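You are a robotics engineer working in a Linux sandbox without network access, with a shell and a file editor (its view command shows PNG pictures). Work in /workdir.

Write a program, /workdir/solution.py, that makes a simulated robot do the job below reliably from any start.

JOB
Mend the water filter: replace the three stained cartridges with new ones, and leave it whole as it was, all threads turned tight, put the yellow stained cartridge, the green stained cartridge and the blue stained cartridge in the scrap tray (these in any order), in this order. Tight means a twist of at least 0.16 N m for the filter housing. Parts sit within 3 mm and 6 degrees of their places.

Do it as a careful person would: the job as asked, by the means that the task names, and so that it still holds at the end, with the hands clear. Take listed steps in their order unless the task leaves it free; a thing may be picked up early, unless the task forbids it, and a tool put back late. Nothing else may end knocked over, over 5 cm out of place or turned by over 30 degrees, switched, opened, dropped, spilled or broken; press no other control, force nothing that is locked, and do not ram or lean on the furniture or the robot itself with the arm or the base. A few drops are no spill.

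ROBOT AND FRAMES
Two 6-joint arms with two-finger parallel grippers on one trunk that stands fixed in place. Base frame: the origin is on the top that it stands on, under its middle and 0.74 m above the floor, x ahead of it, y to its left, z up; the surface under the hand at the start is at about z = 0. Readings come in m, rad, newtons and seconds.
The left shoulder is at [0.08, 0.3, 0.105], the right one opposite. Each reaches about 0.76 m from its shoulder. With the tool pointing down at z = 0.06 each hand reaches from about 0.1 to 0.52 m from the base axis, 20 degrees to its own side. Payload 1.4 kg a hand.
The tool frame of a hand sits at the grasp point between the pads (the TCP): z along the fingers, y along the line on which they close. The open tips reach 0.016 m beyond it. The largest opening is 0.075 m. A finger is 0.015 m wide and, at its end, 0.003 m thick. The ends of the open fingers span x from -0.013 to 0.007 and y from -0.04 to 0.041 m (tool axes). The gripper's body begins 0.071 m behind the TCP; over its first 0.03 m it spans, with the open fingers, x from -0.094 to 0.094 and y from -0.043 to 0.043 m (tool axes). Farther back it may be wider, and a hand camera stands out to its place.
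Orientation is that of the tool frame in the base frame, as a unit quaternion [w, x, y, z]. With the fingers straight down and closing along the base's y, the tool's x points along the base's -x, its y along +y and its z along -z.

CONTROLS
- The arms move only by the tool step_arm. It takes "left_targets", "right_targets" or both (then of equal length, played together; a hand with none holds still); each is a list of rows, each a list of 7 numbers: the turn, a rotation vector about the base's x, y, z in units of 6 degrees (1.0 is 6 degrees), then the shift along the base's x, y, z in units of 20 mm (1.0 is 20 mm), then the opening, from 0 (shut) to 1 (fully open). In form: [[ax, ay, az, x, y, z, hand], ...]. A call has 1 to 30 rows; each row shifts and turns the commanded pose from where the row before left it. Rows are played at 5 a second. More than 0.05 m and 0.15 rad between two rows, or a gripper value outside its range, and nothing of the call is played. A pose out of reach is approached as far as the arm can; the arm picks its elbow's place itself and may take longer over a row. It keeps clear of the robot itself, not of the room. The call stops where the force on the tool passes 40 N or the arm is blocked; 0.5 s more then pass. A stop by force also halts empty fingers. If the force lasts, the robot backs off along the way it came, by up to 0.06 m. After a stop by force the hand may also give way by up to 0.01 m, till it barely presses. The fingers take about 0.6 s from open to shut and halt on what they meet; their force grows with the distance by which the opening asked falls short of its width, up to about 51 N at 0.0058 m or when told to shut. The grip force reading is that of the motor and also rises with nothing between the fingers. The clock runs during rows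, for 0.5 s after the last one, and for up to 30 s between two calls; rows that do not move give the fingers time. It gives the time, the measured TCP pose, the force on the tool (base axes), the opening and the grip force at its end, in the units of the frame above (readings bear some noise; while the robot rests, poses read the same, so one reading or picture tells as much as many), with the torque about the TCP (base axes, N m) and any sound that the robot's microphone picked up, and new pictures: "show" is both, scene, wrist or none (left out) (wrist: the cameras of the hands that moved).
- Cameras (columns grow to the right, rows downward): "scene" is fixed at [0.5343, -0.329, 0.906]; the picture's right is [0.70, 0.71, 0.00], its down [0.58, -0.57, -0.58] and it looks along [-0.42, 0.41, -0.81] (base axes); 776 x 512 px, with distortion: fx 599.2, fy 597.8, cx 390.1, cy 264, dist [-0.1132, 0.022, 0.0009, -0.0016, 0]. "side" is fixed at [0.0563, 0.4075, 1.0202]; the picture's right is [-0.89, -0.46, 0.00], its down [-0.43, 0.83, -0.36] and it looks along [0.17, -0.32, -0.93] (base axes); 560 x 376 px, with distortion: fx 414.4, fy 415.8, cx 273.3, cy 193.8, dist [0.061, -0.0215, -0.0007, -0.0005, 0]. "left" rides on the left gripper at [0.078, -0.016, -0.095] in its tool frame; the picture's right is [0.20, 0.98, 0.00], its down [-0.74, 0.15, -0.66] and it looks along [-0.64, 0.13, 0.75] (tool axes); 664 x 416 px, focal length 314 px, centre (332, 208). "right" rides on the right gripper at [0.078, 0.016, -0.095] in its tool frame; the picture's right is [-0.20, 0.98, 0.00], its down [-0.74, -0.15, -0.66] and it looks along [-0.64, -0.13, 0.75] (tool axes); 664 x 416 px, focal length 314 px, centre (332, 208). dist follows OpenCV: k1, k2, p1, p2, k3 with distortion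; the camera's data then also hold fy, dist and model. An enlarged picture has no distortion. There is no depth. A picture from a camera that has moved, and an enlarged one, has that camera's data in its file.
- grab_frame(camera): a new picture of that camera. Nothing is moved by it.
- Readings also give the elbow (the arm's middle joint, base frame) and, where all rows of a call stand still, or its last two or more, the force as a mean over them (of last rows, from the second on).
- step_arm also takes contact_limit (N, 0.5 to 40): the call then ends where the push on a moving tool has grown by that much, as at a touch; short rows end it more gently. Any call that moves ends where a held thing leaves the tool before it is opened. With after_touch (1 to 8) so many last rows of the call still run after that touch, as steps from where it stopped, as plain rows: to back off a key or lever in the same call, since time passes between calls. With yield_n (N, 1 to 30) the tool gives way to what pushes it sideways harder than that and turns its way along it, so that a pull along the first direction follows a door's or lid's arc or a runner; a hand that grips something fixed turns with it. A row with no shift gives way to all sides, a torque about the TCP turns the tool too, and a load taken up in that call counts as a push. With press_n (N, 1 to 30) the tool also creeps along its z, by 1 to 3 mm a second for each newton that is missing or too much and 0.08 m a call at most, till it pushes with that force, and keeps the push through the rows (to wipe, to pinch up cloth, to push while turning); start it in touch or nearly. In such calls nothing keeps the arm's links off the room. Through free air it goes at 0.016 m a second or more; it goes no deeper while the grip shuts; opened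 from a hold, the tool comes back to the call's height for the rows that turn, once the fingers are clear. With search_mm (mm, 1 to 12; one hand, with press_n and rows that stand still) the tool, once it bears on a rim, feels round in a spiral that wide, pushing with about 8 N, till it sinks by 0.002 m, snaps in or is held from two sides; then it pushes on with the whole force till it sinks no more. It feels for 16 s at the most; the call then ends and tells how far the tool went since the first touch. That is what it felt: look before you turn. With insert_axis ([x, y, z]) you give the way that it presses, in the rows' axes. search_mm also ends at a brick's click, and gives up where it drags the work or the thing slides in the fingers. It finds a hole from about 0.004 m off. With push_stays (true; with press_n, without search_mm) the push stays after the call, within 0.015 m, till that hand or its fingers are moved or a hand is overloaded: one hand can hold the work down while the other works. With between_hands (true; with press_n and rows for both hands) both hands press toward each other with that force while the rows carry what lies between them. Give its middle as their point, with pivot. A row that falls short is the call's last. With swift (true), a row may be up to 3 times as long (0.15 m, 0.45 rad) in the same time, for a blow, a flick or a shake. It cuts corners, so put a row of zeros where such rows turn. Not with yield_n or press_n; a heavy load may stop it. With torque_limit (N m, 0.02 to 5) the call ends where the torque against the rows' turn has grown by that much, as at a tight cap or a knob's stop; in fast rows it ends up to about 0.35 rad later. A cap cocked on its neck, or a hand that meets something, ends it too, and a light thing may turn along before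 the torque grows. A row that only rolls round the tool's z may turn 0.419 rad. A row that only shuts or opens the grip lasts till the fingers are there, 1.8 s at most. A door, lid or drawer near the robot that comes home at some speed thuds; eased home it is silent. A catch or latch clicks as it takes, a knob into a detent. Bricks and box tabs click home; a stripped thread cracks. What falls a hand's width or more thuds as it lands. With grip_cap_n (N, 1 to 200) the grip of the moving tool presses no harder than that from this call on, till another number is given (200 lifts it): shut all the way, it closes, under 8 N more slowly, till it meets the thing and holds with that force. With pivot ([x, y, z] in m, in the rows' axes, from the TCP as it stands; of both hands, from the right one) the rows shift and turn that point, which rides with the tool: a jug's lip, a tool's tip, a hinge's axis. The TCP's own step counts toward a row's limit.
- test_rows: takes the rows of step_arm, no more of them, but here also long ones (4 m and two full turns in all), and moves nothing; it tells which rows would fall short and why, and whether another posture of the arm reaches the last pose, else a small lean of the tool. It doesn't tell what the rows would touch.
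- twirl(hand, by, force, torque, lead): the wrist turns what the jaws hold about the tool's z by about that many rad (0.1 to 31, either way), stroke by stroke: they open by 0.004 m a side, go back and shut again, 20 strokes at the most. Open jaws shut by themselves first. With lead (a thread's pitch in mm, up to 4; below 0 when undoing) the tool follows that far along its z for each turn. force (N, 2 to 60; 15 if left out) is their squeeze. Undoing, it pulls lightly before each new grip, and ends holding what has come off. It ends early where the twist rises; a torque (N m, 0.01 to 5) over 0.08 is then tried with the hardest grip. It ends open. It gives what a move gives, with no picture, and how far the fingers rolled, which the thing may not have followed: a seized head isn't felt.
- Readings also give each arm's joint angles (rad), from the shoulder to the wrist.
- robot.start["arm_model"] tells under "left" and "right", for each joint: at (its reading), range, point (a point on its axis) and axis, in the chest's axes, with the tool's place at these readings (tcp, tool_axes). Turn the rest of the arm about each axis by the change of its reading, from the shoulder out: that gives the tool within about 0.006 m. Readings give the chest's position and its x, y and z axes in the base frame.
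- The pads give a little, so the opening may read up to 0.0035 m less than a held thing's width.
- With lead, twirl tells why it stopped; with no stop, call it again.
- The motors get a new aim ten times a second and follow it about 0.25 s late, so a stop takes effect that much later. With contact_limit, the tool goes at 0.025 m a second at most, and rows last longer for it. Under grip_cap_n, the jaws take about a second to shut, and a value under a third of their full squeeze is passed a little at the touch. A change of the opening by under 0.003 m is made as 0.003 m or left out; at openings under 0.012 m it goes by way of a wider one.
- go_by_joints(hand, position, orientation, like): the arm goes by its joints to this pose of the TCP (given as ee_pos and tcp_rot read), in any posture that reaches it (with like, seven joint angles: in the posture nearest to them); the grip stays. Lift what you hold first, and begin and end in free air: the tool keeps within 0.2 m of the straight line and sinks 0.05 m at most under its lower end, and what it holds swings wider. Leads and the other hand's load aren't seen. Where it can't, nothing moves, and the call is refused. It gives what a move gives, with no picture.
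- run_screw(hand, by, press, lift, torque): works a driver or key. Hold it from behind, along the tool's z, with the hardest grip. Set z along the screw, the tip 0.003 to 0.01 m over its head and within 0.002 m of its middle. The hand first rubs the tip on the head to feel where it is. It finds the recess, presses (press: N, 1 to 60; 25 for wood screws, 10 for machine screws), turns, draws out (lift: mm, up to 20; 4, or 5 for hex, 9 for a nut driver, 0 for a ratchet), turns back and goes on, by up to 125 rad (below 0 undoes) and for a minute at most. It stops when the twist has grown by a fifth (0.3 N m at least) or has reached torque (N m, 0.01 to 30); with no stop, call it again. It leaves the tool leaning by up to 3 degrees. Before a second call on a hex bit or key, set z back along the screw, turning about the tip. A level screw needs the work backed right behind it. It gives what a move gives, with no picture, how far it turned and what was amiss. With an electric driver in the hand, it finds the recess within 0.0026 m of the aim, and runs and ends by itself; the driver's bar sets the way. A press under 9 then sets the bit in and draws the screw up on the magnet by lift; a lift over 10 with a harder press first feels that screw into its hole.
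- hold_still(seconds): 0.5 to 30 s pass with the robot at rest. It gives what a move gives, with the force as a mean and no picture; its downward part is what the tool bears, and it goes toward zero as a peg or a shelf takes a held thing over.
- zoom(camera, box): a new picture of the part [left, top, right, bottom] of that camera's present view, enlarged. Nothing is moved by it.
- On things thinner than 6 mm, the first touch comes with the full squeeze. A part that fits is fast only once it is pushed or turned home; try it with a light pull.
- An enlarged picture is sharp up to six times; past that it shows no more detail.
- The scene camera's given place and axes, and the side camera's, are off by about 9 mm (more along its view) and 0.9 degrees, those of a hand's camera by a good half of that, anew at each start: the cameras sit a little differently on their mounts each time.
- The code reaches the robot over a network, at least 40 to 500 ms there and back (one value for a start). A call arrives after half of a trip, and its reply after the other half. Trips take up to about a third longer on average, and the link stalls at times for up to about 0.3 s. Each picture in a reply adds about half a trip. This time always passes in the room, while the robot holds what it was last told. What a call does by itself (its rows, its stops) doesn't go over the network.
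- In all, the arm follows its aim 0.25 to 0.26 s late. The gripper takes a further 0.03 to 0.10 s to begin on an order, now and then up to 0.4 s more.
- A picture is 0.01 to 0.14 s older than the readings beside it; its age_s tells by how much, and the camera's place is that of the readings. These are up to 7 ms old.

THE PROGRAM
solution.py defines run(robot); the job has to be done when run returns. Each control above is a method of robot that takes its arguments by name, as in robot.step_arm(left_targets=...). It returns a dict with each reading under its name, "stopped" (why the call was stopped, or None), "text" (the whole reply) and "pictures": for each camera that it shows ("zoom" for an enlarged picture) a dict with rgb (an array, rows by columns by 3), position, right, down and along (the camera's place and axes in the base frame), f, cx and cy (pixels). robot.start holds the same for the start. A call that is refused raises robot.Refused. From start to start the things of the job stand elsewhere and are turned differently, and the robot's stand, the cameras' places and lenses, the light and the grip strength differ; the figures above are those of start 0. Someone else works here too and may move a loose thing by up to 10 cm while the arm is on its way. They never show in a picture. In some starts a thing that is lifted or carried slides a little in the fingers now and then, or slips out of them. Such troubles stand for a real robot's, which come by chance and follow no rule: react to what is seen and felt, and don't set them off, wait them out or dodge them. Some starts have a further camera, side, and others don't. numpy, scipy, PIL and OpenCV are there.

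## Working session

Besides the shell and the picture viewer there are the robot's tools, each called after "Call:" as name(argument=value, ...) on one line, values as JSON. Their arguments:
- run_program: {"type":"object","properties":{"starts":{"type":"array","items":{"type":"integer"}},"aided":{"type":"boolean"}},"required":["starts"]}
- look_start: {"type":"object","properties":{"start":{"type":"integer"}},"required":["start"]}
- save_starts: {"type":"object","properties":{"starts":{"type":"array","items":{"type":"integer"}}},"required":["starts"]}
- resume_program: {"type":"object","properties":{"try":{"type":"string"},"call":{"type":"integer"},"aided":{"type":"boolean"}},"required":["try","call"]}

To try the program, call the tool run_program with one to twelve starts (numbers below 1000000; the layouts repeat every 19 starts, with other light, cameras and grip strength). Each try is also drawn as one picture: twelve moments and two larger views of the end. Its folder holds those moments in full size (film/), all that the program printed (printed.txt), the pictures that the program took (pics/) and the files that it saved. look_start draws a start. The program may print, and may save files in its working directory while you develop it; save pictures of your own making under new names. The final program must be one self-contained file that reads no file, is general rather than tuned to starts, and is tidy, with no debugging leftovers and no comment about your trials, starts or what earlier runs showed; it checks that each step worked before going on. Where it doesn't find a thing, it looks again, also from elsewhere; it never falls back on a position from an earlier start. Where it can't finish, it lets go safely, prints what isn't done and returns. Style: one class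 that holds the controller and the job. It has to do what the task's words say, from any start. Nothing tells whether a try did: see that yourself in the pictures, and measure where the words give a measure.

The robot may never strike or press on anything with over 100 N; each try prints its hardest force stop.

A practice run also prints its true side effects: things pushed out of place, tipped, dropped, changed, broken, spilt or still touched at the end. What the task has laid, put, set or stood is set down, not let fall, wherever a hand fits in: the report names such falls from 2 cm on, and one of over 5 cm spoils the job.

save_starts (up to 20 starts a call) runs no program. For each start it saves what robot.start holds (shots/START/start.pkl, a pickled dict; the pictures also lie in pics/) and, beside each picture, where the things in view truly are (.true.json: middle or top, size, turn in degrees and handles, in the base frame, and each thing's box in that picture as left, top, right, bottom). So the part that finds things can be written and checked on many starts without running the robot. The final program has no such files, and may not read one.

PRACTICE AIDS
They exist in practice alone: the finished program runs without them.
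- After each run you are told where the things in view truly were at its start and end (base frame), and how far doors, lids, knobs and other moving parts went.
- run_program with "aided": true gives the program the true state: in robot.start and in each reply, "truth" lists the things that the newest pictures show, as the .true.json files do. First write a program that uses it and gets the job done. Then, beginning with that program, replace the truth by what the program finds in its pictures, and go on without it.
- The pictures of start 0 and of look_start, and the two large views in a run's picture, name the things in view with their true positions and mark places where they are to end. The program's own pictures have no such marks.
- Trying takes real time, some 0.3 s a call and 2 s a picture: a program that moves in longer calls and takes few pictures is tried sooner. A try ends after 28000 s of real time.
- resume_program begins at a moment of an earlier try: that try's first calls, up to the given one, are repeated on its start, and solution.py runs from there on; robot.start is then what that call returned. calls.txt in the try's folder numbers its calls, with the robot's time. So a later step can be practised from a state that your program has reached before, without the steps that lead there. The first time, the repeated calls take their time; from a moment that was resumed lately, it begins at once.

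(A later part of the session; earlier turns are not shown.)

```bash
cd /workdir && cat src/b_vision.py
```

```text
# ---------------------------------------------------------------- shapes

def cartridge_bands(colour, pleats):
    """Bands are (radius, low, high, colour), measured along the axis from the foot."""
    cuts = (0, .011, .027, .068, .084, CARTRIDGE_LENGTH)
    return [(CARTRIDGE_RADIUS, cuts[i], cuts[i + 1], (colour, pleats)[i % 2]) for i in range(5)]


HOUSING_BANDS = [(HOUSING_RADIUS, 0, .016, 'white'), (HOUSING_RADIUS, .0977, .115, 'white'),
                 (.0263, .115, HOUSING_LENGTH, 'white')]


def part(bands, foot, axis=UP):
    return Record(bands=bands, foot=np.array(foot, float), axis=np.array(axis, float))


def ring(colour, foot):
    return part([(.0373, 0, 0, colour)], foot)


def middle(item):
    return item.foot + item.axis * item.bands[-1][2] / 2


def carried(item, place, axes):
    """A part given in the axes of a frame, in the axes that the frame is given in."""
    return part(item.bands, place + axes @ item.foot, axes @ item.axis)


def seen_from(item, place, axes):
    return carried(item, -place @ axes, axes.T)


def finger_parts(gap):
    bands = [(.006, 0, .015, 'dark'), (.012, .015, .04, 'dark'), (.022, .04, .1, 'dark')]
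    return [part(bands, [0, s * (gap / 2 + .003), .016], unit(np.array([-.1, s * .15, -1])))
            for s in (-1, 1)]


def circle(item, eye, radius, heights, angles):
    """Points round a part; the angles count from the side that faces the eye."""
    offset = eye - item.foot
    near = unit(offset - (offset @ item.axis) * item.axis)
    radial = np.outer(np.cos(angles), near) + np.outer(np.sin(angles), np.cross(item.axis, near))
    return (item.foot + radius * radial[:, None] + np.outer(heights, item.axis)).reshape(-1, 3)


def hidden(points, eye, parts):
    """Which points lie behind a band of one of the parts."""
    bands = np.array([(*item.foot, *item.axis, *band[:3]) for item in parts
                      for band in item.bands if band[2] > band[1]]).reshape(-1, 9)
    foot, axis, (radius, low, high) = bands[:, :3], bands[:, 3:6], bands[:, 6:].T
    sight = eye - points
    height, rise = points @ axis.T - (foot * axis).sum(1), sight @ axis.T + 1e-9
    a = (sight * sight).sum(-1)[..., None] - rise ** 2 + 1e-12
    b = (points * sight).sum(-1)[..., None] - sight @ foot.T - height * rise
    c = (points * points).sum(-1)[..., None] - 2 * points @ foot.T + (foot * foot).sum(1)
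    square = b * b - a * (c - height ** 2 - (radius - .0006) ** 2)
    root = np.sqrt(np.maximum(square, 0))
    ends = (low + .0003 - height) / rise, (high - .0003 - height) / rise
    enter = np.maximum(np.maximum((-b - root) / a, np.minimum(*ends)), 0)
    leave = np.minimum(np.minimum((-b + root) / a, np.maximum(*ends)), 1)
    return ((square > 0) & (enter < leave)).any(-1)


def outlines(eye, item):
    """The edges of a part as (points, tangents, outward directions, colour inside, outside)."""
    axis, found = item.axis, []
    level = (eye - item.foot) @ axis
    distance = np.linalg.norm(eye - item.foot - level * axis)

    def arc(radius, height, first, last, outward, inside, outside):
        angles = np.linspace(first, last, int((last - first) * radius / .0035) + 2)
        points = circle(item, eye, radius, [height], angles)
        radial = (points - item.foot - height * axis) / radius
        found.append((points, np.cross(axis, radial),
                      radial if outward is None else 0 * radial + outward, inside, outside))

    for i, (radius, low, high, colour) in enumerate(item.bands):
        if high == low:
            arc(radius, low, 0, 6.2, None, colour, 'white')
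            continue
        limb = np.arccos(min(radius / max(distance, 1e-3), .9))
        for angle in (-limb, limb) if high - low > .008 else ():
            heights = np.linspace(low + .002, high - .002, int((high - low) / .003))
            points = circle(item, eye, radius, heights, [angle])
            found.append((points, 0 * points + axis,
                          unit(points - item.foot - np.outer(heights, axis)), colour, None))
        for height, sign in ((low, -1), (high, 1)):
            beyond = item.bands[i + sign] if 0 <= i + sign < len(item.bands) else None
            if beyond and height in beyond[1:3]:
                if colour in COLOURS:
                    arc(radius, height, .25 - limb, limb - .25, sign * axis, colour, beyond[3])
            elif (level - height) * sign < 0:
                arc(radius, height, .25 - limb, limb - .25, sign * axis, colour, None)
            else:
                arc(radius, height, limb + .15, 2 * np.pi - limb - .15, None, colour, None)
    return found


def probes(eye, item):
    """Groups of (points, colour, wanted, apparent width): where a colour shows, or must not."""
    around = partial(circle, item, eye)
    steep = unit(eye - middle(item)) @ item.axis
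    radius, _, length, colour = item.bands[-1]
    if not length:
        angles = np.linspace(-2.4, 2.4, 13)
        return [(around(radius - .004, [0], angles), colour, True, .008),
                (around(radius + .006, [0], angles), 'white', True, .008)]
    groups, beside = [], []
    for size, low, high, shade in item.bands:
        if high - low > .008:
            heights = np.linspace(low, high, 8)[[1, 6]] if high - low > .03 else [(low + high) / 2]
            groups.append((around(size, heights, np.linspace(-.9, .9, 5)), shade, True,
                           (high - low) * np.sqrt(1 - steep ** 2)))
            if shade == colour:
                beside.append(around(size + .007, heights, [-1.5, 1.5]))
    end = [length if steep > 0 else 0]
    face = abs(unit(eye - item.foot - end[0] * item.axis) @ item.axis)
    if colour != 'white':
        groups.append((around(.002, end, np.arange(3) * 2.1), 'dark', True, .01 * face))
    if colour != 'white' or steep > 0:
        groups.append((around(.72 * radius, end, np.arange(7) * .9), colour, True, radius * face))
    if colour == 'white':
        beside.append(around(radius, [.04, .06, .08], [-1.1, 1.1]))
    if colour != 'white' or middle(item)[2] < HOUSING_LENGTH / 2 + TRAY_FLOOR:
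        beyond = around(radius + .009, end, np.linspace(1.8, 4.5, 6))
        groups += [(np.vstack(beside), colour, False, .01), (beyond, colour, False, .01 * face)]
    return groups


def tray_probes(eye, centre, angle):
    axes, along = about(2, angle), np.linspace(-.85, .85, 7)[:, None]
    groups = []
    for i, sign in product((0, 1), (-1, 1)):
        outward, beside = sign * axes[:, i], along * TRAY_HALF[1 - i] * axes[:, 1 - i]
        edge = centre + TRAY_HALF[i] * outward + beside
        wall_shows = (eye - edge[3]) @ outward > 0
        groups += [(edge - .007 * outward + TRAY_RIM * UP, 'red', True, .01),
                   (edge + .007 * outward + (0 if wall_shows else TRAY_RIM) * UP, 'red', False, .01)]
    return groups + [(grid(centre + TRAY_RIM * UP, .05, .025), 'red', True, .01)] * 2


# ---------------------------------------------------------------- pictures

def likeness(rgb, colour):
    """From 0 to 1: how well each pixel fits the colour."""
    hsv = cv2.cvtColor(np.float32(rgb).reshape(-1, 1, 3) / 255, cv2.COLOR_RGB2HSV)
    hue, saturation, value = np.moveaxis(hsv.reshape(rgb.shape), -1, 0)
    if colour == 'white':
        return ramp(saturation, .28, .16) * ramp(value, .22, .4)
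    if colour == 'dark':
        return ramp(value, .5, .3)
    centre, half, least = HUES[colour]
    return (ramp(np.abs((hue - centre + 180) % 360 - 180), half + 6, half)
            * ramp(saturation, least - .06, least + .06) * ramp(value, .08, .16))


def make_view(picture, doubt):
    u, _, v = np.linalg.svd(np.column_stack([picture[k] for k in ('right', 'down', 'along')]))
    return Record(rgb=np.float32(picture['rgb']), eye=np.array(picture['position'], float),
                  axes=u @ v, focal=np.array([picture['f'], picture.get('fy', picture['f'])]),
                  centre=np.array([picture['cx'], picture['cy']]) - .5, doubt=doubt,
                  lens=np.array(picture.get('dist', np.zeros(5)), float), maps={}, blinds=[])


def project(view, points):
    local = (points - view.eye) @ view.axes
    x, y = np.moveaxis(np.clip(local[..., :2] / np.maximum(local[..., 2:], 1e-6), -9, 9), -1, 0)
    if view.lens.any():
        k1, k2, p1, p2, k3 = view.lens
        r2 = np.minimum(x * x + y * y, 1)
        radial = 1 + r2 * (k1 + r2 * (k2 + r2 * k3))
        x, y = (x * radial + 2 * p1 * x * y + p2 * (r2 + 2 * x * x),
                y * radial + p1 * (r2 + 2 * y * y) + 2 * p2 * x * y)
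    return np.stack([x, y], -1) * view.focal + view.centre


def inside(view, pixels, border=1):
    return ((pixels > border) & (pixels < np.array(view.rgb.shape[1::-1]) - 1 - border)).all(-1)


def sample(image, pixels):
    flat = np.float32(pixels).reshape(1, -1, 2)
    values = [cv2.remap(image, flat[:, i:i + 30000], None, cv2.INTER_LINEAR,
                        borderMode=cv2.BORDER_REPLICATE)[0] for i in range(0, flat.shape[1], 30000)]
    return np.concatenate(values).reshape(pixels.shape[:-1] + image.shape[2:])


def shows(view, colour, points):
    """How well the colour shows at the points; 0 outside the picture."""
    if colour not in view.maps:
        view.maps[colour] = np.float32(likeness(view.rgb, colour))
    pixels = project(view, points)
    return sample(view.maps[colour], pixels) * inside(view, pixels)


def visible(view, groups, blinds):
    """The probes that nothing hides, each group with its weight in place of its width."""
    points = np.vstack([group[0] for group in groups])
    free = np.split(~hidden(points, view.eye, [*blinds, *view.blinds]),
                    np.cumsum([len(group[0]) for group in groups])[:-1])
    scale = view.focal[0] / np.linalg.norm(view.eye - points.mean(0))
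    return [(points[mask], colour, wanted, ramp(width * scale, 1, 5))
            for (points, colour, wanted, width), mask in zip(groups, free) if mask.sum() > 1]


def part_probes(view, parts, others=()):
    groups = [group for item in parts for group in probes(view.eye, item)]
    return visible(view, groups, [*parts, *others])


def agreement(view, groups, place=lambda points: points):
    """From 0 to 1, for each way of placing the probes: how well they fit the picture."""
    logs, weights, wanted_weights = 0, 1e-6, 0
    for points, colour, wanted, weight in groups:
        points = place(points)
        seen = inside(view, project(view, points)).mean(-1)
        share = shows(view, colour, points).mean(-1) / np.maximum(seen, 1e-6)
        weight = weight * np.minimum(2 * seen, 1)
        logs = logs + weight * np.log(.08 + .92 * np.clip(share if wanted else 1 - share, 0, 1))
        weights, wanted_weights = weights + weight, wanted_weights + wanted * weight
    return np.exp(logs / weights) * ramp(wanted_weights, .5, 1.8)


def match(view, groups_at, places):
    """Agreement at each of the places, with the probes that groups_at makes for a place nearby."""
    scores, cells = np.zeros(len(places)), np.round(places / .08)
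    for cell in np.unique(cells, axis=0):
        members = (cells == cell).all(1)
        centre = places[members].mean(0)
        shifts = (places[members] - centre)[:, None]
        scores[members] = agreement(view, groups_at(centre), lambda points: points + shifts)
    return scores


def sightings(view, bands, centres, axes, others, count):
    """The best few (score, part) for a thing with its middle at any centre, along any axis."""
    colour, half, found = bands[0][3], bands[-1][2] / 2, []
    for axis in axes:
        ends = [centres + sign * (half - .006) * axis for sign in (-1, 1)]
        feet = centres[np.maximum(*(shows(view, colour, end) for end in ends)) > .3] - half * axis
        scores = match(view, lambda foot: part_probes(view, [part(bands, foot, axis)], others), feet)
        found += [(scores[i], part(bands, feet[i], axis)) for i in np.argsort(-scores)[:200]]
    best = []
    for score, item in sorted(found, key=lambda pair: -pair[0]):
        if len(best) < count and all(np.linalg.norm(middle(item) - middle(other)) > .04
                                     for _, other in best):
            best.append((score, item))
    return best


def sight_filter(view):
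    """The best (score, foot of the middle station, heading of the row) in a picture."""
    step = .004
    feet = grid(TABLE_MIDDLE + DECK * UP, TABLE_HALF, step)
    shape = tuple(len(np.unique(feet[:, k])) for k in (0, 1))
    maps = []
    for colour in COLOURS:
        def groups_at(foot):
            return part_probes(view, [ring(colour, foot), part(HOUSING_BANDS, foot)])

        rim = feet[:, None] + .033 * heading(SPINS[::2])
        likely = shows(view, colour, rim).sum(1) > 1
        scores = np.zeros(len(feet), np.float32)
        scores[likely] = match(view, groups_at, feet[likely])
        maps.append(np.log(.15 + cv2.dilate(scores.reshape(shape), np.ones((2, 2)))))
    best = (0, None, None)
    for angle in np.arange(0, 360, 2) * DEG:
        shift = np.round(STATION_PITCH / step * heading(angle)[:2]).astype(int)
        total = sum(np.roll(scores, shift * (1 - k), (0, 1)) for k, scores in enumerate(maps))
        if np.exp(total.max() / 3) - .15 > best[0]:
            best = (np.exp(total.max() / 3) - .15, feet[total.argmax()], angle)
    return best


def sight_tray(view, centre, half, others):
    """The best (score, centre, heading) of the tray in a picture."""
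    best = (0, centre, 0.)
    for step, turns in ((.012, SPINS[:12]), (.003, np.arange(-9, 10, 3) * DEG)):
        centres, first = grid(best[1], half, step), best[2]
        centres, half = centres[shows(view, 'red', centres + TRAY_RIM * UP) > .3], .014
        for angle in first + turns if len(centres) else ():
            scores = match(view, lambda at: visible(view, tray_probes(view.eye, at, angle), others),
                           centres)
            if scores.max() > best[0]:
                best = (scores.max(), centres[scores.argmax()], angle)
    return best


def bare(view, places, radius):
    """Which places on the table show nothing but its colour for the radius around them."""
    offsets = np.vstack([share * radius * heading(SPINS[::3]) for share in (.2, .6, 1)])
    pixels = project(view, places[:, None] + offsets)
    colours = sample(cv2.GaussianBlur(view.rgb, (0, 0), 1), pixels) + 1
    level = colours.sum(-1)
    tint, within = colours / level[..., None], inside(view, pixels)
    if within.sum() < 100:
        return np.zeros(len(places), bool)
    same = np.abs(tint - np.median(tint[within], 0)).max(-1) < .035
    return (within & same & (np.abs(np.log(level / np.median(level[within]))) < .6)).mean(1) > .9


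def moved(points, pivot, motion):
    """Points after a turn about the pivot and a shift; motion may be a list of motions."""
    spin = np.swapaxes(turn(motion[..., :3]), -1, -2)
    return (points - pivot) @ spin + (pivot + motion[..., 3:])[..., None, :]


def unmoved(points, pivot, motion):
    return (points - pivot - motion[3:]) @ turn(motion[:3]) + pivot


def moved_part(item, pivot, motion):
    foot, tip = moved(np.array([item.foot, item.foot + item.axis]), pivot, motion)
    return part(item.bands, foot, tip - foot)


def coarse_motion(view, groups, pivot, prior):
    """A wide random search for the motion of the probes that best explains the colours."""
    random, weight = np.random.default_rng(0), np.linalg.inv(prior)
    mean, spread = np.zeros(6), prior
    for count in [3000] + [300] * 7:
        motions = random.multivariate_normal(mean, spread, count)
        scores = (agreement(view, groups, lambda points: moved(points, pivot, motions))
                  * np.exp(-.01 * (motions @ weight * motions).sum(1)))
        best = motions[np.argsort(-scores)[:25]]
        mean, spread = best.mean(0), 1.4 * np.cov(best.T) + 1e-4 * prior
    return mean


def find_edges(view, parts, others, reach):
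    """Seek each outline point within reach pixels: points, their pixels, normals, number sought."""
    steps = np.arange(-reach - 4, reach + 4.1, .5)
    count = len(steps) - 16
    found, sought = [(np.zeros((0, 3)), np.zeros((0, 2)), np.zeros((0, 2)))], 0
    for points, tangents, outward, colour, beyond in (
            edge for item in parts for edge in outlines(view.eye, item)):
        free = (inside(view, project(view, points), 3)
                & ~hidden(points, view.eye, [*parts, *others, *view.blinds]))
        if not free.any():
            continue
        points, pixels = points[free], project(view, points[free])
        along = unit(project(view, points + 1e-4 * tangents[free]) - pixels)
        normal = along[:, ::-1] * [-1, 1]
        normal *= np.sign(((project(view, points + 1e-4 * outward[free]) - pixels)
                           * normal).sum(1, keepdims=True))
        lines = pixels[:, None] + steps[:, None] * normal[:, None]
        profile = sum(sample(view.rgb, lines + k * along[:, None]) for k in (-1, 0, 1)) / 3
        inner, outer = ((profile[:, k:k + count] + profile[:, k + 2:k + 2 + count]) / 2
                        for k in (3, 11))
        fits = likeness(inner, colour) * (likeness(outer, beyond) if beyond else 1)
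        if colour != 'white':
            fits = fits * (1 - likeness(outer, colour))
        slope = np.linalg.norm(profile[:, 6:6 + count] - profile[:, 10:10 + count], axis=-1)
        score = (fits * np.minimum(slope, 40 + .25 * slope)
                 * np.exp(-.5 * (steps[8:-8] / (.9 * reach)) ** 2))
        rows, best = np.arange(len(points)), score.argmax(1)
        first, change = inner[rows, best][:, None], (outer - inner)[rows, best][:, None]
        window = profile[rows[:, None], best[:, None] + np.arange(4, 13)] - first
        crossed = np.clip((window * change).sum(-1) / ((change * change).sum(-1) + 1e-6), 0, 1)
        offset = steps[best + 8] + .5 * (.5 - crossed).sum(1)
        good = (score[rows, best] > 10) & (fits[rows, best] > .4) & (best > 0) & (best < count - 1)
        found.append((points[good], (pixels + offset[:, None] * normal)[good], normal[good]))
        sought += len(points)
    return (*map(np.vstack, zip(*found)), sought)


def camera_spread(lever, doubt):
    """Covariance of the motion that a point at lever from a doubtful camera seems to make."""
    modes = np.diag(np.repeat(doubt, 3))
    modes[3:, :3] = np.cross(modes[:3, :3], lever).T
    return modes @ modes.T


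def fit(view, parts, freedom, others=(), wide=False, axes=np.eye(3), pivot=None):
    """Lay the outlines of the parts on the edges of the picture.

    The motion found is shared between the parts, by their freedom along the axes, and the camera,
    by its doubt. The result holds the parts and the view, both corrected.
    """
    pivot = np.mean([middle(item) for item in parts], 0) if pivot is None else pivot
    modes = np.kron(np.eye(2), axes) * freedom
    prior = modes @ modes.T + camera_spread(pivot - view.eye, view.doubt)
    weight = np.linalg.inv(prior)
    motion = coarse_motion(view, part_probes(view, parts, others), pivot, prior) if wide else STILL

    def result(motion):
        own, seen = modes @ modes.T @ weight @ motion, Record(**vars(view))
        seen.eye = moved(unmoved(view.eye, pivot, motion), pivot, own)[0]
        seen.axes = turn(own[:3]) @ turn(motion[:3]).T @ view.axes
        seen.blinds = [carried(seen_from(item, view.eye, view.axes), seen.eye, seen.axes)
                       for item in view.blinds]
        return own, seen, [moved_part(item, pivot, own) for item in parts]

    for reach in (10, 6, 4, 2.5, 2):
        own, seen, placed = result(motion)
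        points, pixels, normals, sought = find_edges(seen, placed, others, reach)
        points = unmoved(points, pivot, own)
        for _ in range(5):
            trials = motion + np.vstack([STILL, 1e-5 * np.eye(6)])
            misses = ((project(view, moved(points, pivot, trials)) - pixels) * normals).sum(-1)
            slopes = (misses[1:] - misses[0]) / 1e-5
            weighted = slopes / (1 + (misses[0] / (.25 * reach)) ** 2) / 1.5 ** 2
            certainty = weighted @ slopes.T
            motion = motion - np.linalg.solve(certainty + weight,
                                              weighted @ misses[0] + weight @ motion)
    _, seen, placed = result(motion)
    edges = int((np.abs(misses[0]) < 1).sum())
    return Record(parts=placed, view=seen, pivot=pivot, certainty=certainty, edges=edges,
                  share=edges / max(sought, 1),
                  score=float(agreement(seen, part_probes(seen, placed, others))))


def fingertips(brightest):
    """Pixels of both fingertips, from the brightest value that each pixel has shown."""
    grey = cv2.GaussianBlur(np.float32(brightest), (0, 0), .7)
    dark = np.percentile(grey[200:330, 150:520], 10)
    light = np.percentile(grey[90:220, 180:480], 70)
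    mask = cv2.morphologyEx(np.uint8(grey < (dark + light) / 2), cv2.MORPH_OPEN, np.ones((3, 3)))
    tips = []
    for left, right in ((170, 332), (332, 500)):
        count, labels, stats, _ = cv2.connectedComponentsWithStats(mask[100:260, left:right])
        rooted = [i for i in range(1, count) if stats[i, 1] + stats[i, 3] == 160 and stats[i, 1]]
        if not rooted:
            return None
        rows, columns = np.nonzero(labels == max(rooted, key=lambda i: stats[i, 4]))
        x, y = columns[rows <= rows.min() + 1].mean() + left, rows.min() + 100.
        column = cv2.getRectSubPix(grey, (1, 11), (float(x), float(y)))[:, 0]
        low, span = column[-3:].mean(), max(column[:3].mean() - column[-3:].mean(), 1)
        tips.append((x, y - 5.5 + np.clip((column - low) / span, 0, 1).sum()))
    return np.array(tips)
```

```bash
cd /workdir && cat src/c_room.py
```

```text
# ---------------------------------------------------------------- room to move

def solid(centre, half, radius=0., axes=np.eye(3)):
    """A box whose edges along z are rounded by radius; with no width of its own, a cylinder."""
    return np.r_[axes.T.ravel(), centre @ axes, half, radius]


def column(foot, radius, height, axis=UP):
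    return solid(foot + axis * height / 2, [0, 0, height / 2], radius, frame(axis))


def distance(points, solids):
    """From each point to the nearest of the solids; below zero inside one."""
    def corner(a, b):
        return np.hypot(np.maximum(a, 0), np.maximum(b, 0)) + np.minimum(np.maximum(a, b), 0)

    solids = np.float32(solids)
    local = np.float32(points).reshape(-1, 3) @ solids[:, :9].reshape(-1, 3).T
    x, y, z = (np.abs(local.reshape(-1, len(solids), 3) - solids[:, 9:12]) - solids[:, 12:15]).T
    return corner(corner(x, y) - solids[:, 15:], z).min(0).reshape(points.shape[:-1])


def hand_balls(side, gap):
    """Balls (x, y, z, radius) in the tool frame that cover fingers, gripper and camera."""
    finger = ((-.003, .003, .009, .008), (-.004, .004, -.012, .011), (-.008, .007, -.035, .016),
              (-.008, .008, -.06, .022))
    return np.array([(x, s * (gap / 2 + y), z, r) for x, y, z, r in finger for s in (-1, 1)]
                    + [(.076, -side * .016, -.1, .025), (.04, 0, -.11, .02),
                       (-.025, 0, -.11, .043), (-.065, 0, -.11, .04), (-.044, 0, -.166, .045)])


def load_balls(item):
    radius, length = item.bands[0][0], item.bands[-1][2]
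    rims = circle(item, item.foot + frame(item.axis)[:, 0], radius - .004, [.004, length - .004],
                  SPINS[::3])
    core = item.foot + np.outer(np.linspace(radius, length - radius, 4), item.axis)
    return np.vstack([np.c_[rims, np.full(len(rims), .004)], np.c_[core, np.full(4, radius)]])


def marks(parts):
    """Points all over the parts, to judge how much of them a camera would see."""
    return np.vstack([circle(item, item.foot + frame(item.axis)[:, 0], item.bands[0][0],
                             np.linspace(0, item.bands[-1][2], 3), SPINS[::6]) for item in parts])


def grasp_of(thing, tilt):
    """Where the thing lies in the tool frame when the fingers hold it with that tilt."""
    axis = UP @ attitude(0., tilt)
    return part(thing.bands, -axis * thing.grip_height, axis)


def make_thing(name, colour, bands, grip_depth):
    return Record(name=name, colour=colour, bands=bands, foot=None, axis=UP, site=None,
                  seated=False, radius=bands[0][0], length=bands[-1][2],
                  grip_height=bands[-1][2] - grip_depth)


def upright(item):
    return item.axis[2] > .8


def upright_pose(grasp, axes, target):
    """The tool pose nearest to the axes that has the grasped thing at the target."""
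    axes = turn(np.cross(axes @ grasp.axis, target.axis)) @ axes
    return target.foot - axes @ grasp.foot, axes
```

```bash
cd /workdir && sed -n 1,430p src/d_class.py
```

```text
class FilterMender:
    """The controller and the job. A RuntimeError is a setback, after which the job is resumed."""

    def __init__(self, robot):
        self.robot, self.reading = robot, robot.start
        self.random = np.random.default_rng(0)
        self.arms = [Record(name=name, side=side, model=np.zeros(18), sights=[], tips=None,
                            lag=np.outer([-1, 1], FRICTION_LAG), gap=FULL_GAP, load=None,
                            grasp=None, rest=None) for name, side in SIDES.items()]
        for arm in self.arms:
            arm.first = arm.command = self.motors(arm)
        self.cameras = {name: Record(turn=np.eye(3), shift=np.zeros(3), doubt=FIXED_DOUBT)
                        for name in ('scene', 'side') if name in robot.start['pictures']}
        self.centre = self.row = self.tray = None
        self.housings, self.stained, self.new = ({
            colour: make_thing(name.format(colour), colour, bands(colour), depth)
            for colour in COLOURS} for name, bands, depth in (
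                ('the housing of the {} station', lambda colour: HOUSING_BANDS, .013),
                ('the {} stained cartridge', partial(cartridge_bands, pleats='brown'), .022),
                ('the new {} cartridge', partial(cartridge_bands, pleats='white'), .022)))
        self.things = [*self.housings.values(), *self.stained.values(), *self.new.values()]
        for housing in self.housings.values():
            housing.free, housing.tight = False, True

    # ------------------------------------------------------------ readings and controls

    def call(self, control, **arguments):
        try:
            reply = getattr(self.robot, control)(**arguments)
        except self.robot.Refused as refusal:
            raise RuntimeError(f'{control} was refused: {refusal}') from refusal
        if 'left_joint angles' in reply:
            self.reading = reply
        return reply

    def read(self, arm, name):
        return np.array(self.reading[f'{arm.name}_{name}'], float)

    def motors(self, arm):
        return np.delete(self.read(arm, 'joint angles'), 2)

    def angles(self, arm):
        """The angles of the links, which trail their motors by the backlash."""
        q = self.motors(arm)
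        return q + BACKLASH * np.clip((q - arm.command) / .008, -1, 1)

    def pose(self, arm):
        return true_pose(arm.side, self.angles(arm), arm.model)[:2]

    def send(self, arm, commands, **options):
        """Play commanded joint angles as rows; tells whether they all ran."""
        commands = np.vstack([arm.command, *commands])
        places, axes, _ = forward(arm.side, commands)
        rows, opening = [], arm.gap / FULL_GAP
        for i in range(1, len(commands)):
            spin, shift = turn_vector(axes[i] @ axes[i - 1].T), places[i] - places[i - 1]
            count = int(max(np.linalg.norm(spin) / .145, np.linalg.norm(shift) / .048)) + 1
            rows += [[*(np.r_[spin / (6 * DEG), shift / .02] / count).tolist(), opening]] * count
        rows += [[0.] * 6 + [opening]] * (1 if rows else 2)
        arm.command, arm.rest = commands[-1], None
        for first in range(0, len(rows), 30):
            reply = self.call('step_arm', **{f'{arm.name}_targets': rows[first:first + 30]},
                              **options)
            if reply['stopped']:
                self.realign(arm)
                if options:
                    return False
                raise RuntimeError(f"the {arm.name} arm was {reply['stopped']}")
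        return True

    def realign(self, arm):
        """Set the commanded pose to the measured one, so that it is known again."""
        arm.command = self.motors(arm)
        self.call('go_by_joints', hand=arm.name, position=self.read(arm, 'ee_pos').tolist(),
                  orientation=self.read(arm, 'tcp_rot').tolist(),
                  like=self.read(arm, 'joint angles').tolist())

    def drive(self, arm, path, learn=.5, **options):
        """Follow joint angles, each command leading by the lag that friction gives its joint."""
        start = anchor = self.angles(arm)
        lead, way, commands = arm.command - anchor, np.zeros(6), []
        for q in path:
            going = (way * (q - anchor) > 0) | (np.abs(q - anchor) > .003)
            start = np.where(going & (way * (q - anchor) < 0), anchor, start)
            way, anchor = np.where(going, np.sign(q - anchor), way), np.where(going, q, anchor)
            lead = np.where(going, np.where(way > 0, arm.lag[1], arm.lag[0]), lead)
            commands.append(np.clip(anchor + lead, JOINT_LOW + .005, JOINT_HIGH - .005))
        done = self.send(arm, commands, **options)
        for joint in np.flatnonzero(np.abs(anchor - start) > .006) if done else ():
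            lag = np.clip((arm.command - self.angles(arm))[joint] * way[joint], -.01, .05)
            known = arm.lag[int(way[joint] > 0)]
            known[joint] += learn * (lag * way[joint] - known[joint])
        return done

    def straight(self, arm, start, end, step=.015, swing=.08):
        """Joint angles along the straight way between two poses."""
        spin, shift = turn_vector(end[1] @ start[1].T), end[0] - start[0]
        t = eased(int(max(np.linalg.norm(shift) / step, np.linalg.norm(spin) / swing)) + 1)[:, None]
        path = true_angles(arm.side, start[0] + t * shift, turn(t * spin) @ start[1], arm.model)
        if joint_margin(path).min() < 0:
            raise RuntimeError(f'the {arm.name} arm cannot reach along its way')
        return path

    def line(self, arm, place, axes, step=.015, swing=.08, **options):
        return self.drive(arm, self.straight(arm, self.pose(arm), (place, axes), step, swing),
                          **options)

    def approach(self, arm, place, axes, tolerance):
        """Come down to a pose by a run-up, repeated until the lags it learns put the tool there."""
        goal = true_angles(arm.side, place, axes, arm.model)
        back = true_angles(arm.side, place + .015 * UP, axes, arm.model) - goal
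        back[[0, 4, 5]] = 1e-6
        start = goal + np.sign(back) * np.maximum(np.abs(back), [.008, .012, .012, .012, .012, .012])
        point = arm.grasp.foot if arm.load else np.zeros(3)
        for _ in range(4):
            lead_in = self.straight(arm, self.pose(arm), true_pose(arm.side, start, arm.model))
            self.drive(arm, [*lead_in, start, *start + np.outer(eased(4), goal - start)], learn=.9)
            now, turned = self.pose(arm)
            miss = now - place + (turned - axes) @ point
            if np.linalg.norm(miss * [1, 1, .5]) < tolerance:
                break

    def set_fingers(self, arm, gap):
        arm.gap = gap
        self.send(arm, [])

    def holds(self, arm, thing):
        return (abs(self.read(arm, 'finger_gap') - 2 * thing.radius + .001) < .003
                and self.read(arm, 'finger_force') > 6)

    def grip(self, arm, thing):
        self.set_fingers(arm, 2 * thing.radius - SQUEEZE)
        if not self.holds(arm, thing):
            self.set_fingers(arm, arm.gap)
        if not self.holds(arm, thing):
            raise RuntimeError(f'the fingers did not get hold of {thing.name}')

    # ------------------------------------------------------------ what stands where

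    def station(self, colour):
        return self.centre + (COLOURS.index(colour) - 1) * STATION_PITCH * heading(self.row)

    def placed(self, *but):
        return [thing for thing in self.things if thing.site not in (None, 'hand')
                and not any(thing is other for other in but)]

    def filter_parts(self):
        return ([ring(colour, self.station(colour)) for colour in COLOURS]
                + [housing for housing in self.housings.values() if housing.tight])

    def blinds(self, *but):
        """Everything that may hide something else from a camera."""
        necks = [part([(.025, 0, NECK_HEIGHT, 'white')], self.station(c)) for c in COLOURS]
        return self.placed(*but) + necks

    def robot_base(self):
        return np.mean([arm.model[6:9] for arm in self.arms], 0) * [1, 1, 0]

    def solids(self, *but):
        """Everything that stands on the table; the leaflet leans behind the filter."""
        base = self.robot_base()
        found = [column(base, .05, .12), column(base, .025, 1)]
        found += [column(base + arm_base(arm.side) * [1, 1, 0], .05, .16) for arm in self.arms]
        found += [column(t.foot, t.radius, t.length, t.axis) for t in self.placed(*but)]
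        if self.centre is not None:
            axes, origin = about(2, self.row), self.centre * [1, 1, 0]
            found += [solid(origin + axes @ centre, half, radius, axes @ about(0, lean))
                      for centre, half, radius, lean in FILTER_SOLIDS]
        if self.tray:
            axes = about(2, self.tray.angle)
            for i, sign in product((0, 1), (-1, 1)):
                centre = self.tray.centre + sign * TRAY_HALF[i] * axes[:, i] + TRAY_RIM / 2 * UP
                half = np.r_[np.where(np.arange(2) == i, .002, TRAY_HALF), TRAY_RIM / 2]
                found.append(solid(centre, half, 0, axes))
        return found

    def clearance(self, arm, q, but=(), loaded=True):
        """For each posture: the least distance of the arm, and of its load, from anything."""
        place, axes, joints = true_pose(arm.side, q, arm.model)
        balls = hand_balls(arm.side, FULL_GAP)
        if arm.load and loaded:
            balls = np.vstack([balls, load_balls(arm.grasp)])
        points = place[..., None, :] + balls[:, :3] @ np.swapaxes(axes, -1, -2)
        other = self.robot_base() + arm_base(-arm.side) * [1, 1, 0]
        solids = self.solids(*but) + [column(other, .1, .5)]
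        upper = joints[..., 1:2, :] - joints[..., :1, :]
        offset = points - joints[..., :1, :]
        along = np.clip((offset * upper).sum(-1) / (upper * upper).sum(-1), 0, 1)[..., None]
        nearest = np.minimum(np.minimum(distance(points, solids), points[..., 2]),
                             np.linalg.norm(offset - along * upper, axis=-1) - .04)
        forearm = np.concatenate([joints[..., 2:, :], joints[..., 1:3, :].mean(-2)[..., None, :]], -2)
        return np.minimum((nearest - balls[:, 3]).min(-1), distance(forearm, solids).min(-1) - .045)

    # ------------------------------------------------------------ travelling

    def route(self, arm, goal):
        """Joint angles of start, two waypoints and goal of a short way that keeps clear."""
        start = self.angles(arm)
        ends = self.clearance(arm, np.array([start, goal]))
        t = np.linspace(0, 3, 37)[:, None]
        blend = np.maximum(1 - np.abs(t - np.arange(4)), 0)
        mean = start + np.outer([.25, .75], goal - start)
        spread, best = np.outer([1, 1], [.2, .2, .25, .25, .15, .15]), None
        for count in (1, 60, 50, 50, 40, 40):
            noise = self.random.normal(size=(count, 2, 6)) + self.random.normal(size=(count, 1, 6))
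            noise[0] = 0
            routes = np.concatenate([np.tile(start, (count, 1, 1)), mean + .7 * spread * noise,
                                     np.tile(goal, (count, 1, 1))], 1)
            q = blend @ routes
            steps = np.linalg.norm(np.diff(q, axis=1), axis=-1)
            gone = np.cumsum(steps, 1)
            wanted = np.minimum(np.minimum(ends[0] + .04 * gone, ends[1] + .04 * (gone[:, -1:] - gone)),
                                .025)
            lack = np.maximum(wanted - self.clearance(arm, q[:, 1:]) - .002, 0).max(1)
            limit = np.minimum(joint_margin(routes[:, 1:3]).min(1) - .05, 0)
            cost = gone[:, -1] + 150 * lack - 30 * limit
            order = np.argsort(cost)
            if best is None or cost[order[0]] < best[0]:
                best = cost[order[0]], lack[order[0]], routes[order[0]]
            if count == 1 and best[1] == 0:
                return np.array([start, goal])
            if count > 1:
                mean, spread = best[2][1:3], .7 * spread
        if best[1] > .012:
            raise RuntimeError(f'the {arm.name} arm finds no clear way')
        return best[2]

    def travel(self, arm, goal):
        route = self.route(arm, goal)
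        gone = np.r_[0, np.cumsum(np.abs(np.diff(route, axis=0)).max(1) + 1e-6)]
        t = gone[-1] * eased(int(gone[-1] / .075) + 2)
        self.drive(arm, np.column_stack([np.interp(t, gone, angles) for angles in route.T]))
        if arm.load and not self.holds(arm, arm.load):
            raise RuntimeError(f'{arm.load.name} slipped out of the fingers')

    def rest(self, arm, outward=REST_TURNS[0]):
        """Fold the arm, turned outward, where it is in nobody's way."""
        if arm.rest != outward:
            azimuth = arm.side * outward
            place = arm_base(arm.side) + .23 * heading(azimuth) + .125 * UP
            self.travel(arm, inverse(arm.side, place, attitude(azimuth, 25 * DEG)))
            arm.rest = outward

    def make_room(self, arm):
        for other in self.arms:
            if other is not arm:
                self.rest(other)

    # ------------------------------------------------------------ the fixed cameras

    def fixed_view(self, name, whole=None, target=None, half=.09):
        """A picture from a fixed camera; given its whole view, an enlargement round the target."""
        if whole is None:
            picture = self.call('grab_frame', camera=name)['pictures'][name]
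        else:
            size = np.array(whole.rgb.shape[1::-1])
            reach = half * whole.focal[0] / np.linalg.norm(target - whole.eye) * size / size[1]
            reach = np.minimum(reach, size / 2 - 1)
            centre = np.clip(project(whole, target), reach, size - reach)
            box = [int(edge) for edge in (*centre - reach, *centre + reach)]
            picture = self.call('zoom', camera=name, box=box)['pictures']['zoom']
        camera = self.cameras[name]
        view = make_view(picture, camera.doubt)
        view.eye, view.axes = camera.turn @ view.eye + camera.shift, camera.turn @ view.axes
        return view

    def fixed_views(self):
        """Whole views of the fixed cameras, with the arms out of the way in one place after another."""
        for outward in REST_TURNS:
            for arm in self.arms:
                self.rest(arm, outward)
            yield {name: self.fixed_view(name) for name in self.cameras}

    def set_filter(self, centre, row):
        """Move the filter in the mind, and with it all that stands on its stations."""
        if self.centre is not None:
            axes = about(2, row - self.row)
            for thing in self.things:
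                if thing.site == 'station':
                    thing.foot, thing.axis = centre + axes @ (thing.foot - self.centre), axes @ thing.axis
        self.centre, self.row = np.r_[centre[:2], DECK], row

    def find_filter(self):
        """Find the filter, and correct the fixed cameras by how it looks to them."""
        for views in self.fixed_views():
            found = []
            for name, whole in views.items():
                _, centre, row = sight_filter(whole)
                if centre is None:
                    continue
                feet = [centre + k * STATION_PITCH * heading(row) for k in (-1, 0, 1)]
                parts = [*map(ring, COLOURS, feet), *(part(HOUSING_BANDS, foot) for foot in feet)]
                view = self.fixed_view(name, whole, centre + .05 * UP, .15)
                seen = fit(view, parts, [0, 0, .15, .03, .03, 0], wide=True)
                if seen.share > .35 and seen.score > .55:
                    found.append((seen.share * seen.score * -view.axes[2, 2], name, view, seen))
            if found:
                break
        else:
            raise RuntimeError('the filter was not found')
        first, centre, last = (item.foot for item in max(found)[3].parts[:3])
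        self.set_filter(centre, np.arctan2(*(last - first)[1::-1]))
        for thing in (*self.housings.values(), *self.stained.values()):
            thing.foot, thing.site, thing.seated = self.station(thing.colour), 'station', True
        for _, name, view, seen in found:
            camera, (first, there, last) = self.cameras[name], (item.foot for item in seen.parts[:3])
            spin = about(2, self.row - np.arctan2(*(last - first)[1::-1]))
            camera.turn = spin @ seen.view.axes @ view.axes.T
            camera.shift = centre + spin @ (seen.view.eye - there) - camera.turn @ view.eye
            camera.doubt = CORRECTED_DOUBT

    def find_tray(self):
        for views in self.fixed_views():
            score, centre, angle = max((sight_tray(view, TABLE_MIDDLE, TABLE_HALF, self.blinds())
                                        for view in views.values()), key=lambda found: found[0])
            if score > .7:
                self.tray = Record(centre=centre, angle=angle)
                return
        raise RuntimeError('the scrap tray was not found')

    def candidates(self, view, thing, centre, half, count):
        """Where the thing may be standing, by its colours."""
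        centres = grid(centre * [1, 1, 0] + thing.length / 2 * UP, half, .004)
        others = self.blinds(thing)
        centres = centres[distance(centres, self.solids(thing)) > thing.radius - .008]
        return sightings(view, thing.bands, centres, [UP], others, count)

    def confirm(self, view, thing, guess):
        """Take the thing to be near the guess if its outline fits there."""
        seen = fit(view, [guess], ON_TABLE, self.blinds(thing), wide=True)
        if seen.score < .62 or seen.share < .4 or seen.edges < 20:
            return False
        thing.foot, thing.axis, thing.seated = seen.parts[0].foot, seen.parts[0].axis, False
        thing.site = 'tray' if self.in_tray(middle(thing)) else 'table'
        return True

    def in_tray(self, places, margin=0.):
        if not self.tray:
            return np.zeros(places.shape[:-1], bool)
        local = (places - self.tray.centre) @ about(2, self.tray.angle)
        return (np.abs(local[..., :2]) < TRAY_HALF - margin).all(-1)

    def find_things(self):
        """Find every thing whose place is not known."""
        for views in self.fixed_views():
            for thing in (thing for thing in self.things if thing.site is None):
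                guesses = [(score, name, guess) for name, view in views.items() for score, guess
                           in self.candidates(view, thing, TABLE_MIDDLE, TABLE_HALF, 2)]
                for score, name, guess in sorted(guesses, key=lambda found: -found[0])[:3]:
                    if score > .45 and self.confirm(
                            self.fixed_view(name, views[name], middle(guess)), thing, guess):
                        break
            missing = [thing.name for thing in self.things if thing.site is None]
            if not missing:
                return
        raise RuntimeError(f'{missing[0]} was not found')

    # ------------------------------------------------------------ the hand cameras

    def hand_view(self, arm, doubt=CALIBRATED_DOUBT):
        view = make_view(self.call('grab_frame', camera=arm.name)['pictures'][arm.name], doubt)
        (place, axes), (eye, optics) = self.pose(arm), camera_mount(arm.side, arm.model)
        view.eye, view.axes = place + axes @ eye, axes @ optics
        fingers = finger_parts(self.read(arm, 'finger_gap'))
        view.blinds = [carried(item, place, axes) for item in fingers]
        return view

    def viewpoints(self, arm, points, blinds, room=.02):
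        """Postures near the points, and the share of them that the hand camera sees from each."""
        draw, centre = partial(self.random.uniform, size=700), points.mean(0)
        radial = np.arctan2(*(centre - arm_base(arm.side))[1::-1])
        azimuth = radial + draw(-1, 1) * draw(.3, 1.7)
        tilt = draw(0, .65)
        if arm.load:
            tilt = np.arctan2(-arm.grasp.axis[0], -arm.grasp.axis[2]) + draw(-.25, .1)
        place = centre - draw(-.03, .2)[:, None] * heading(azimuth + draw(-.6, .6))
        place[:, 2] = draw(.11, .27)
        axes = attitude(azimuth, tilt)
        q = true_angles(arm.side, place, axes, arm.model)
        usable = joint_margin(q) > .08
        usable[usable] = self.clearance(arm, q[usable]) > room
        place, axes, (eye, optics) = place[usable], axes[usable], camera_mount(arm.side, arm.model)
        local = (points - place[:, None]) @ axes
        sight = (local - eye) @ optics
        shown = (np.abs(sight[..., :2]) < sight[..., 2:] * [.95, .6]).all(-1)
        shown &= ~hidden(local, eye, finger_parts(arm.gap) + ([arm.grasp] if arm.load else []))
        shown &= ~hidden(np.broadcast_to(points, local.shape), (place + axes @ eye)[:, None], blinds)
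        if not shown.any():
            raise RuntimeError(f'the {arm.name} hand finds no place to look from')
        return q[usable], (shown * ramp(sight[..., 2], .7, .22)).mean(1)

    def look(self, arm, points, blinds, near, visited):
        """Take a picture of the points from a posture like near and unlike those visited."""
        self.make_room(arm)
        q, shown = self.viewpoints(arm, points, blinds)
        merit = shown - .25 * np.linalg.norm(q - near, axis=1)
        for old in visited:
            merit -= .5 * ramp(np.linalg.norm(q - old, axis=1), .7, 0)
        visited.append(q[merit.argmax()])
        self.travel(arm, visited[-1])
        return self.hand_view(arm)

    def calibrate(self, arm):
        """Learn the arm's errors from views of the filter in postures that differ widely."""
        self.make_room(arm)
        parts, visited, brightest = self.filter_parts(), [], 0
        while len(arm.sights) < 6:
            if len(visited) > 11:
                raise RuntimeError(f'the {arm.name} hand camera does not see the filter')
            q, shown = self.viewpoints(arm, marks(parts), [], .04 if arm.sights else .055)
            novelty = np.min([np.linalg.norm(q - old, axis=1) for old in visited] or [0 * shown], 0)
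            merit = np.minimum(shown, .65) + .3 * np.minimum(novelty, 1.5) * (len(arm.sights) > 0)
            high = true_pose(arm.side, q, arm.model)[0][:, 2] > .17
            visited.append(q[(merit + .1 * shown + .2 * np.minimum(novelty, .5) + high).argmax()])
            self.travel(arm, visited[-1])
            view = self.hand_view(arm, (2 * DEG, .012) if arm.sights else (4.5 * DEG, .02))
            brightest = np.maximum(brightest, view.rgb.max(2))
            tips = fingertips(brightest)
            arm.tips = None if tips is None else (tips - view.centre) / view.focal
            seen = fit(view, parts, STILL, self.blinds(*parts), wide=True)
            if seen.edges > 100 and seen.share > .45 and seen.score > .6:
                floor = camera_spread(seen.pivot - seen.view.eye, (.1 * DEG, .0005))
                spread = np.linalg.inv(seen.certainty + np.eye(6)) + floor
                arm.sights.append((self.angles(arm), seen.view.eye, seen.view.axes, seen.pivot,
                                   np.linalg.cholesky(np.linalg.inv(spread)).T))
                self.solve_model(arm)

    def solve_model(self, arm):
```

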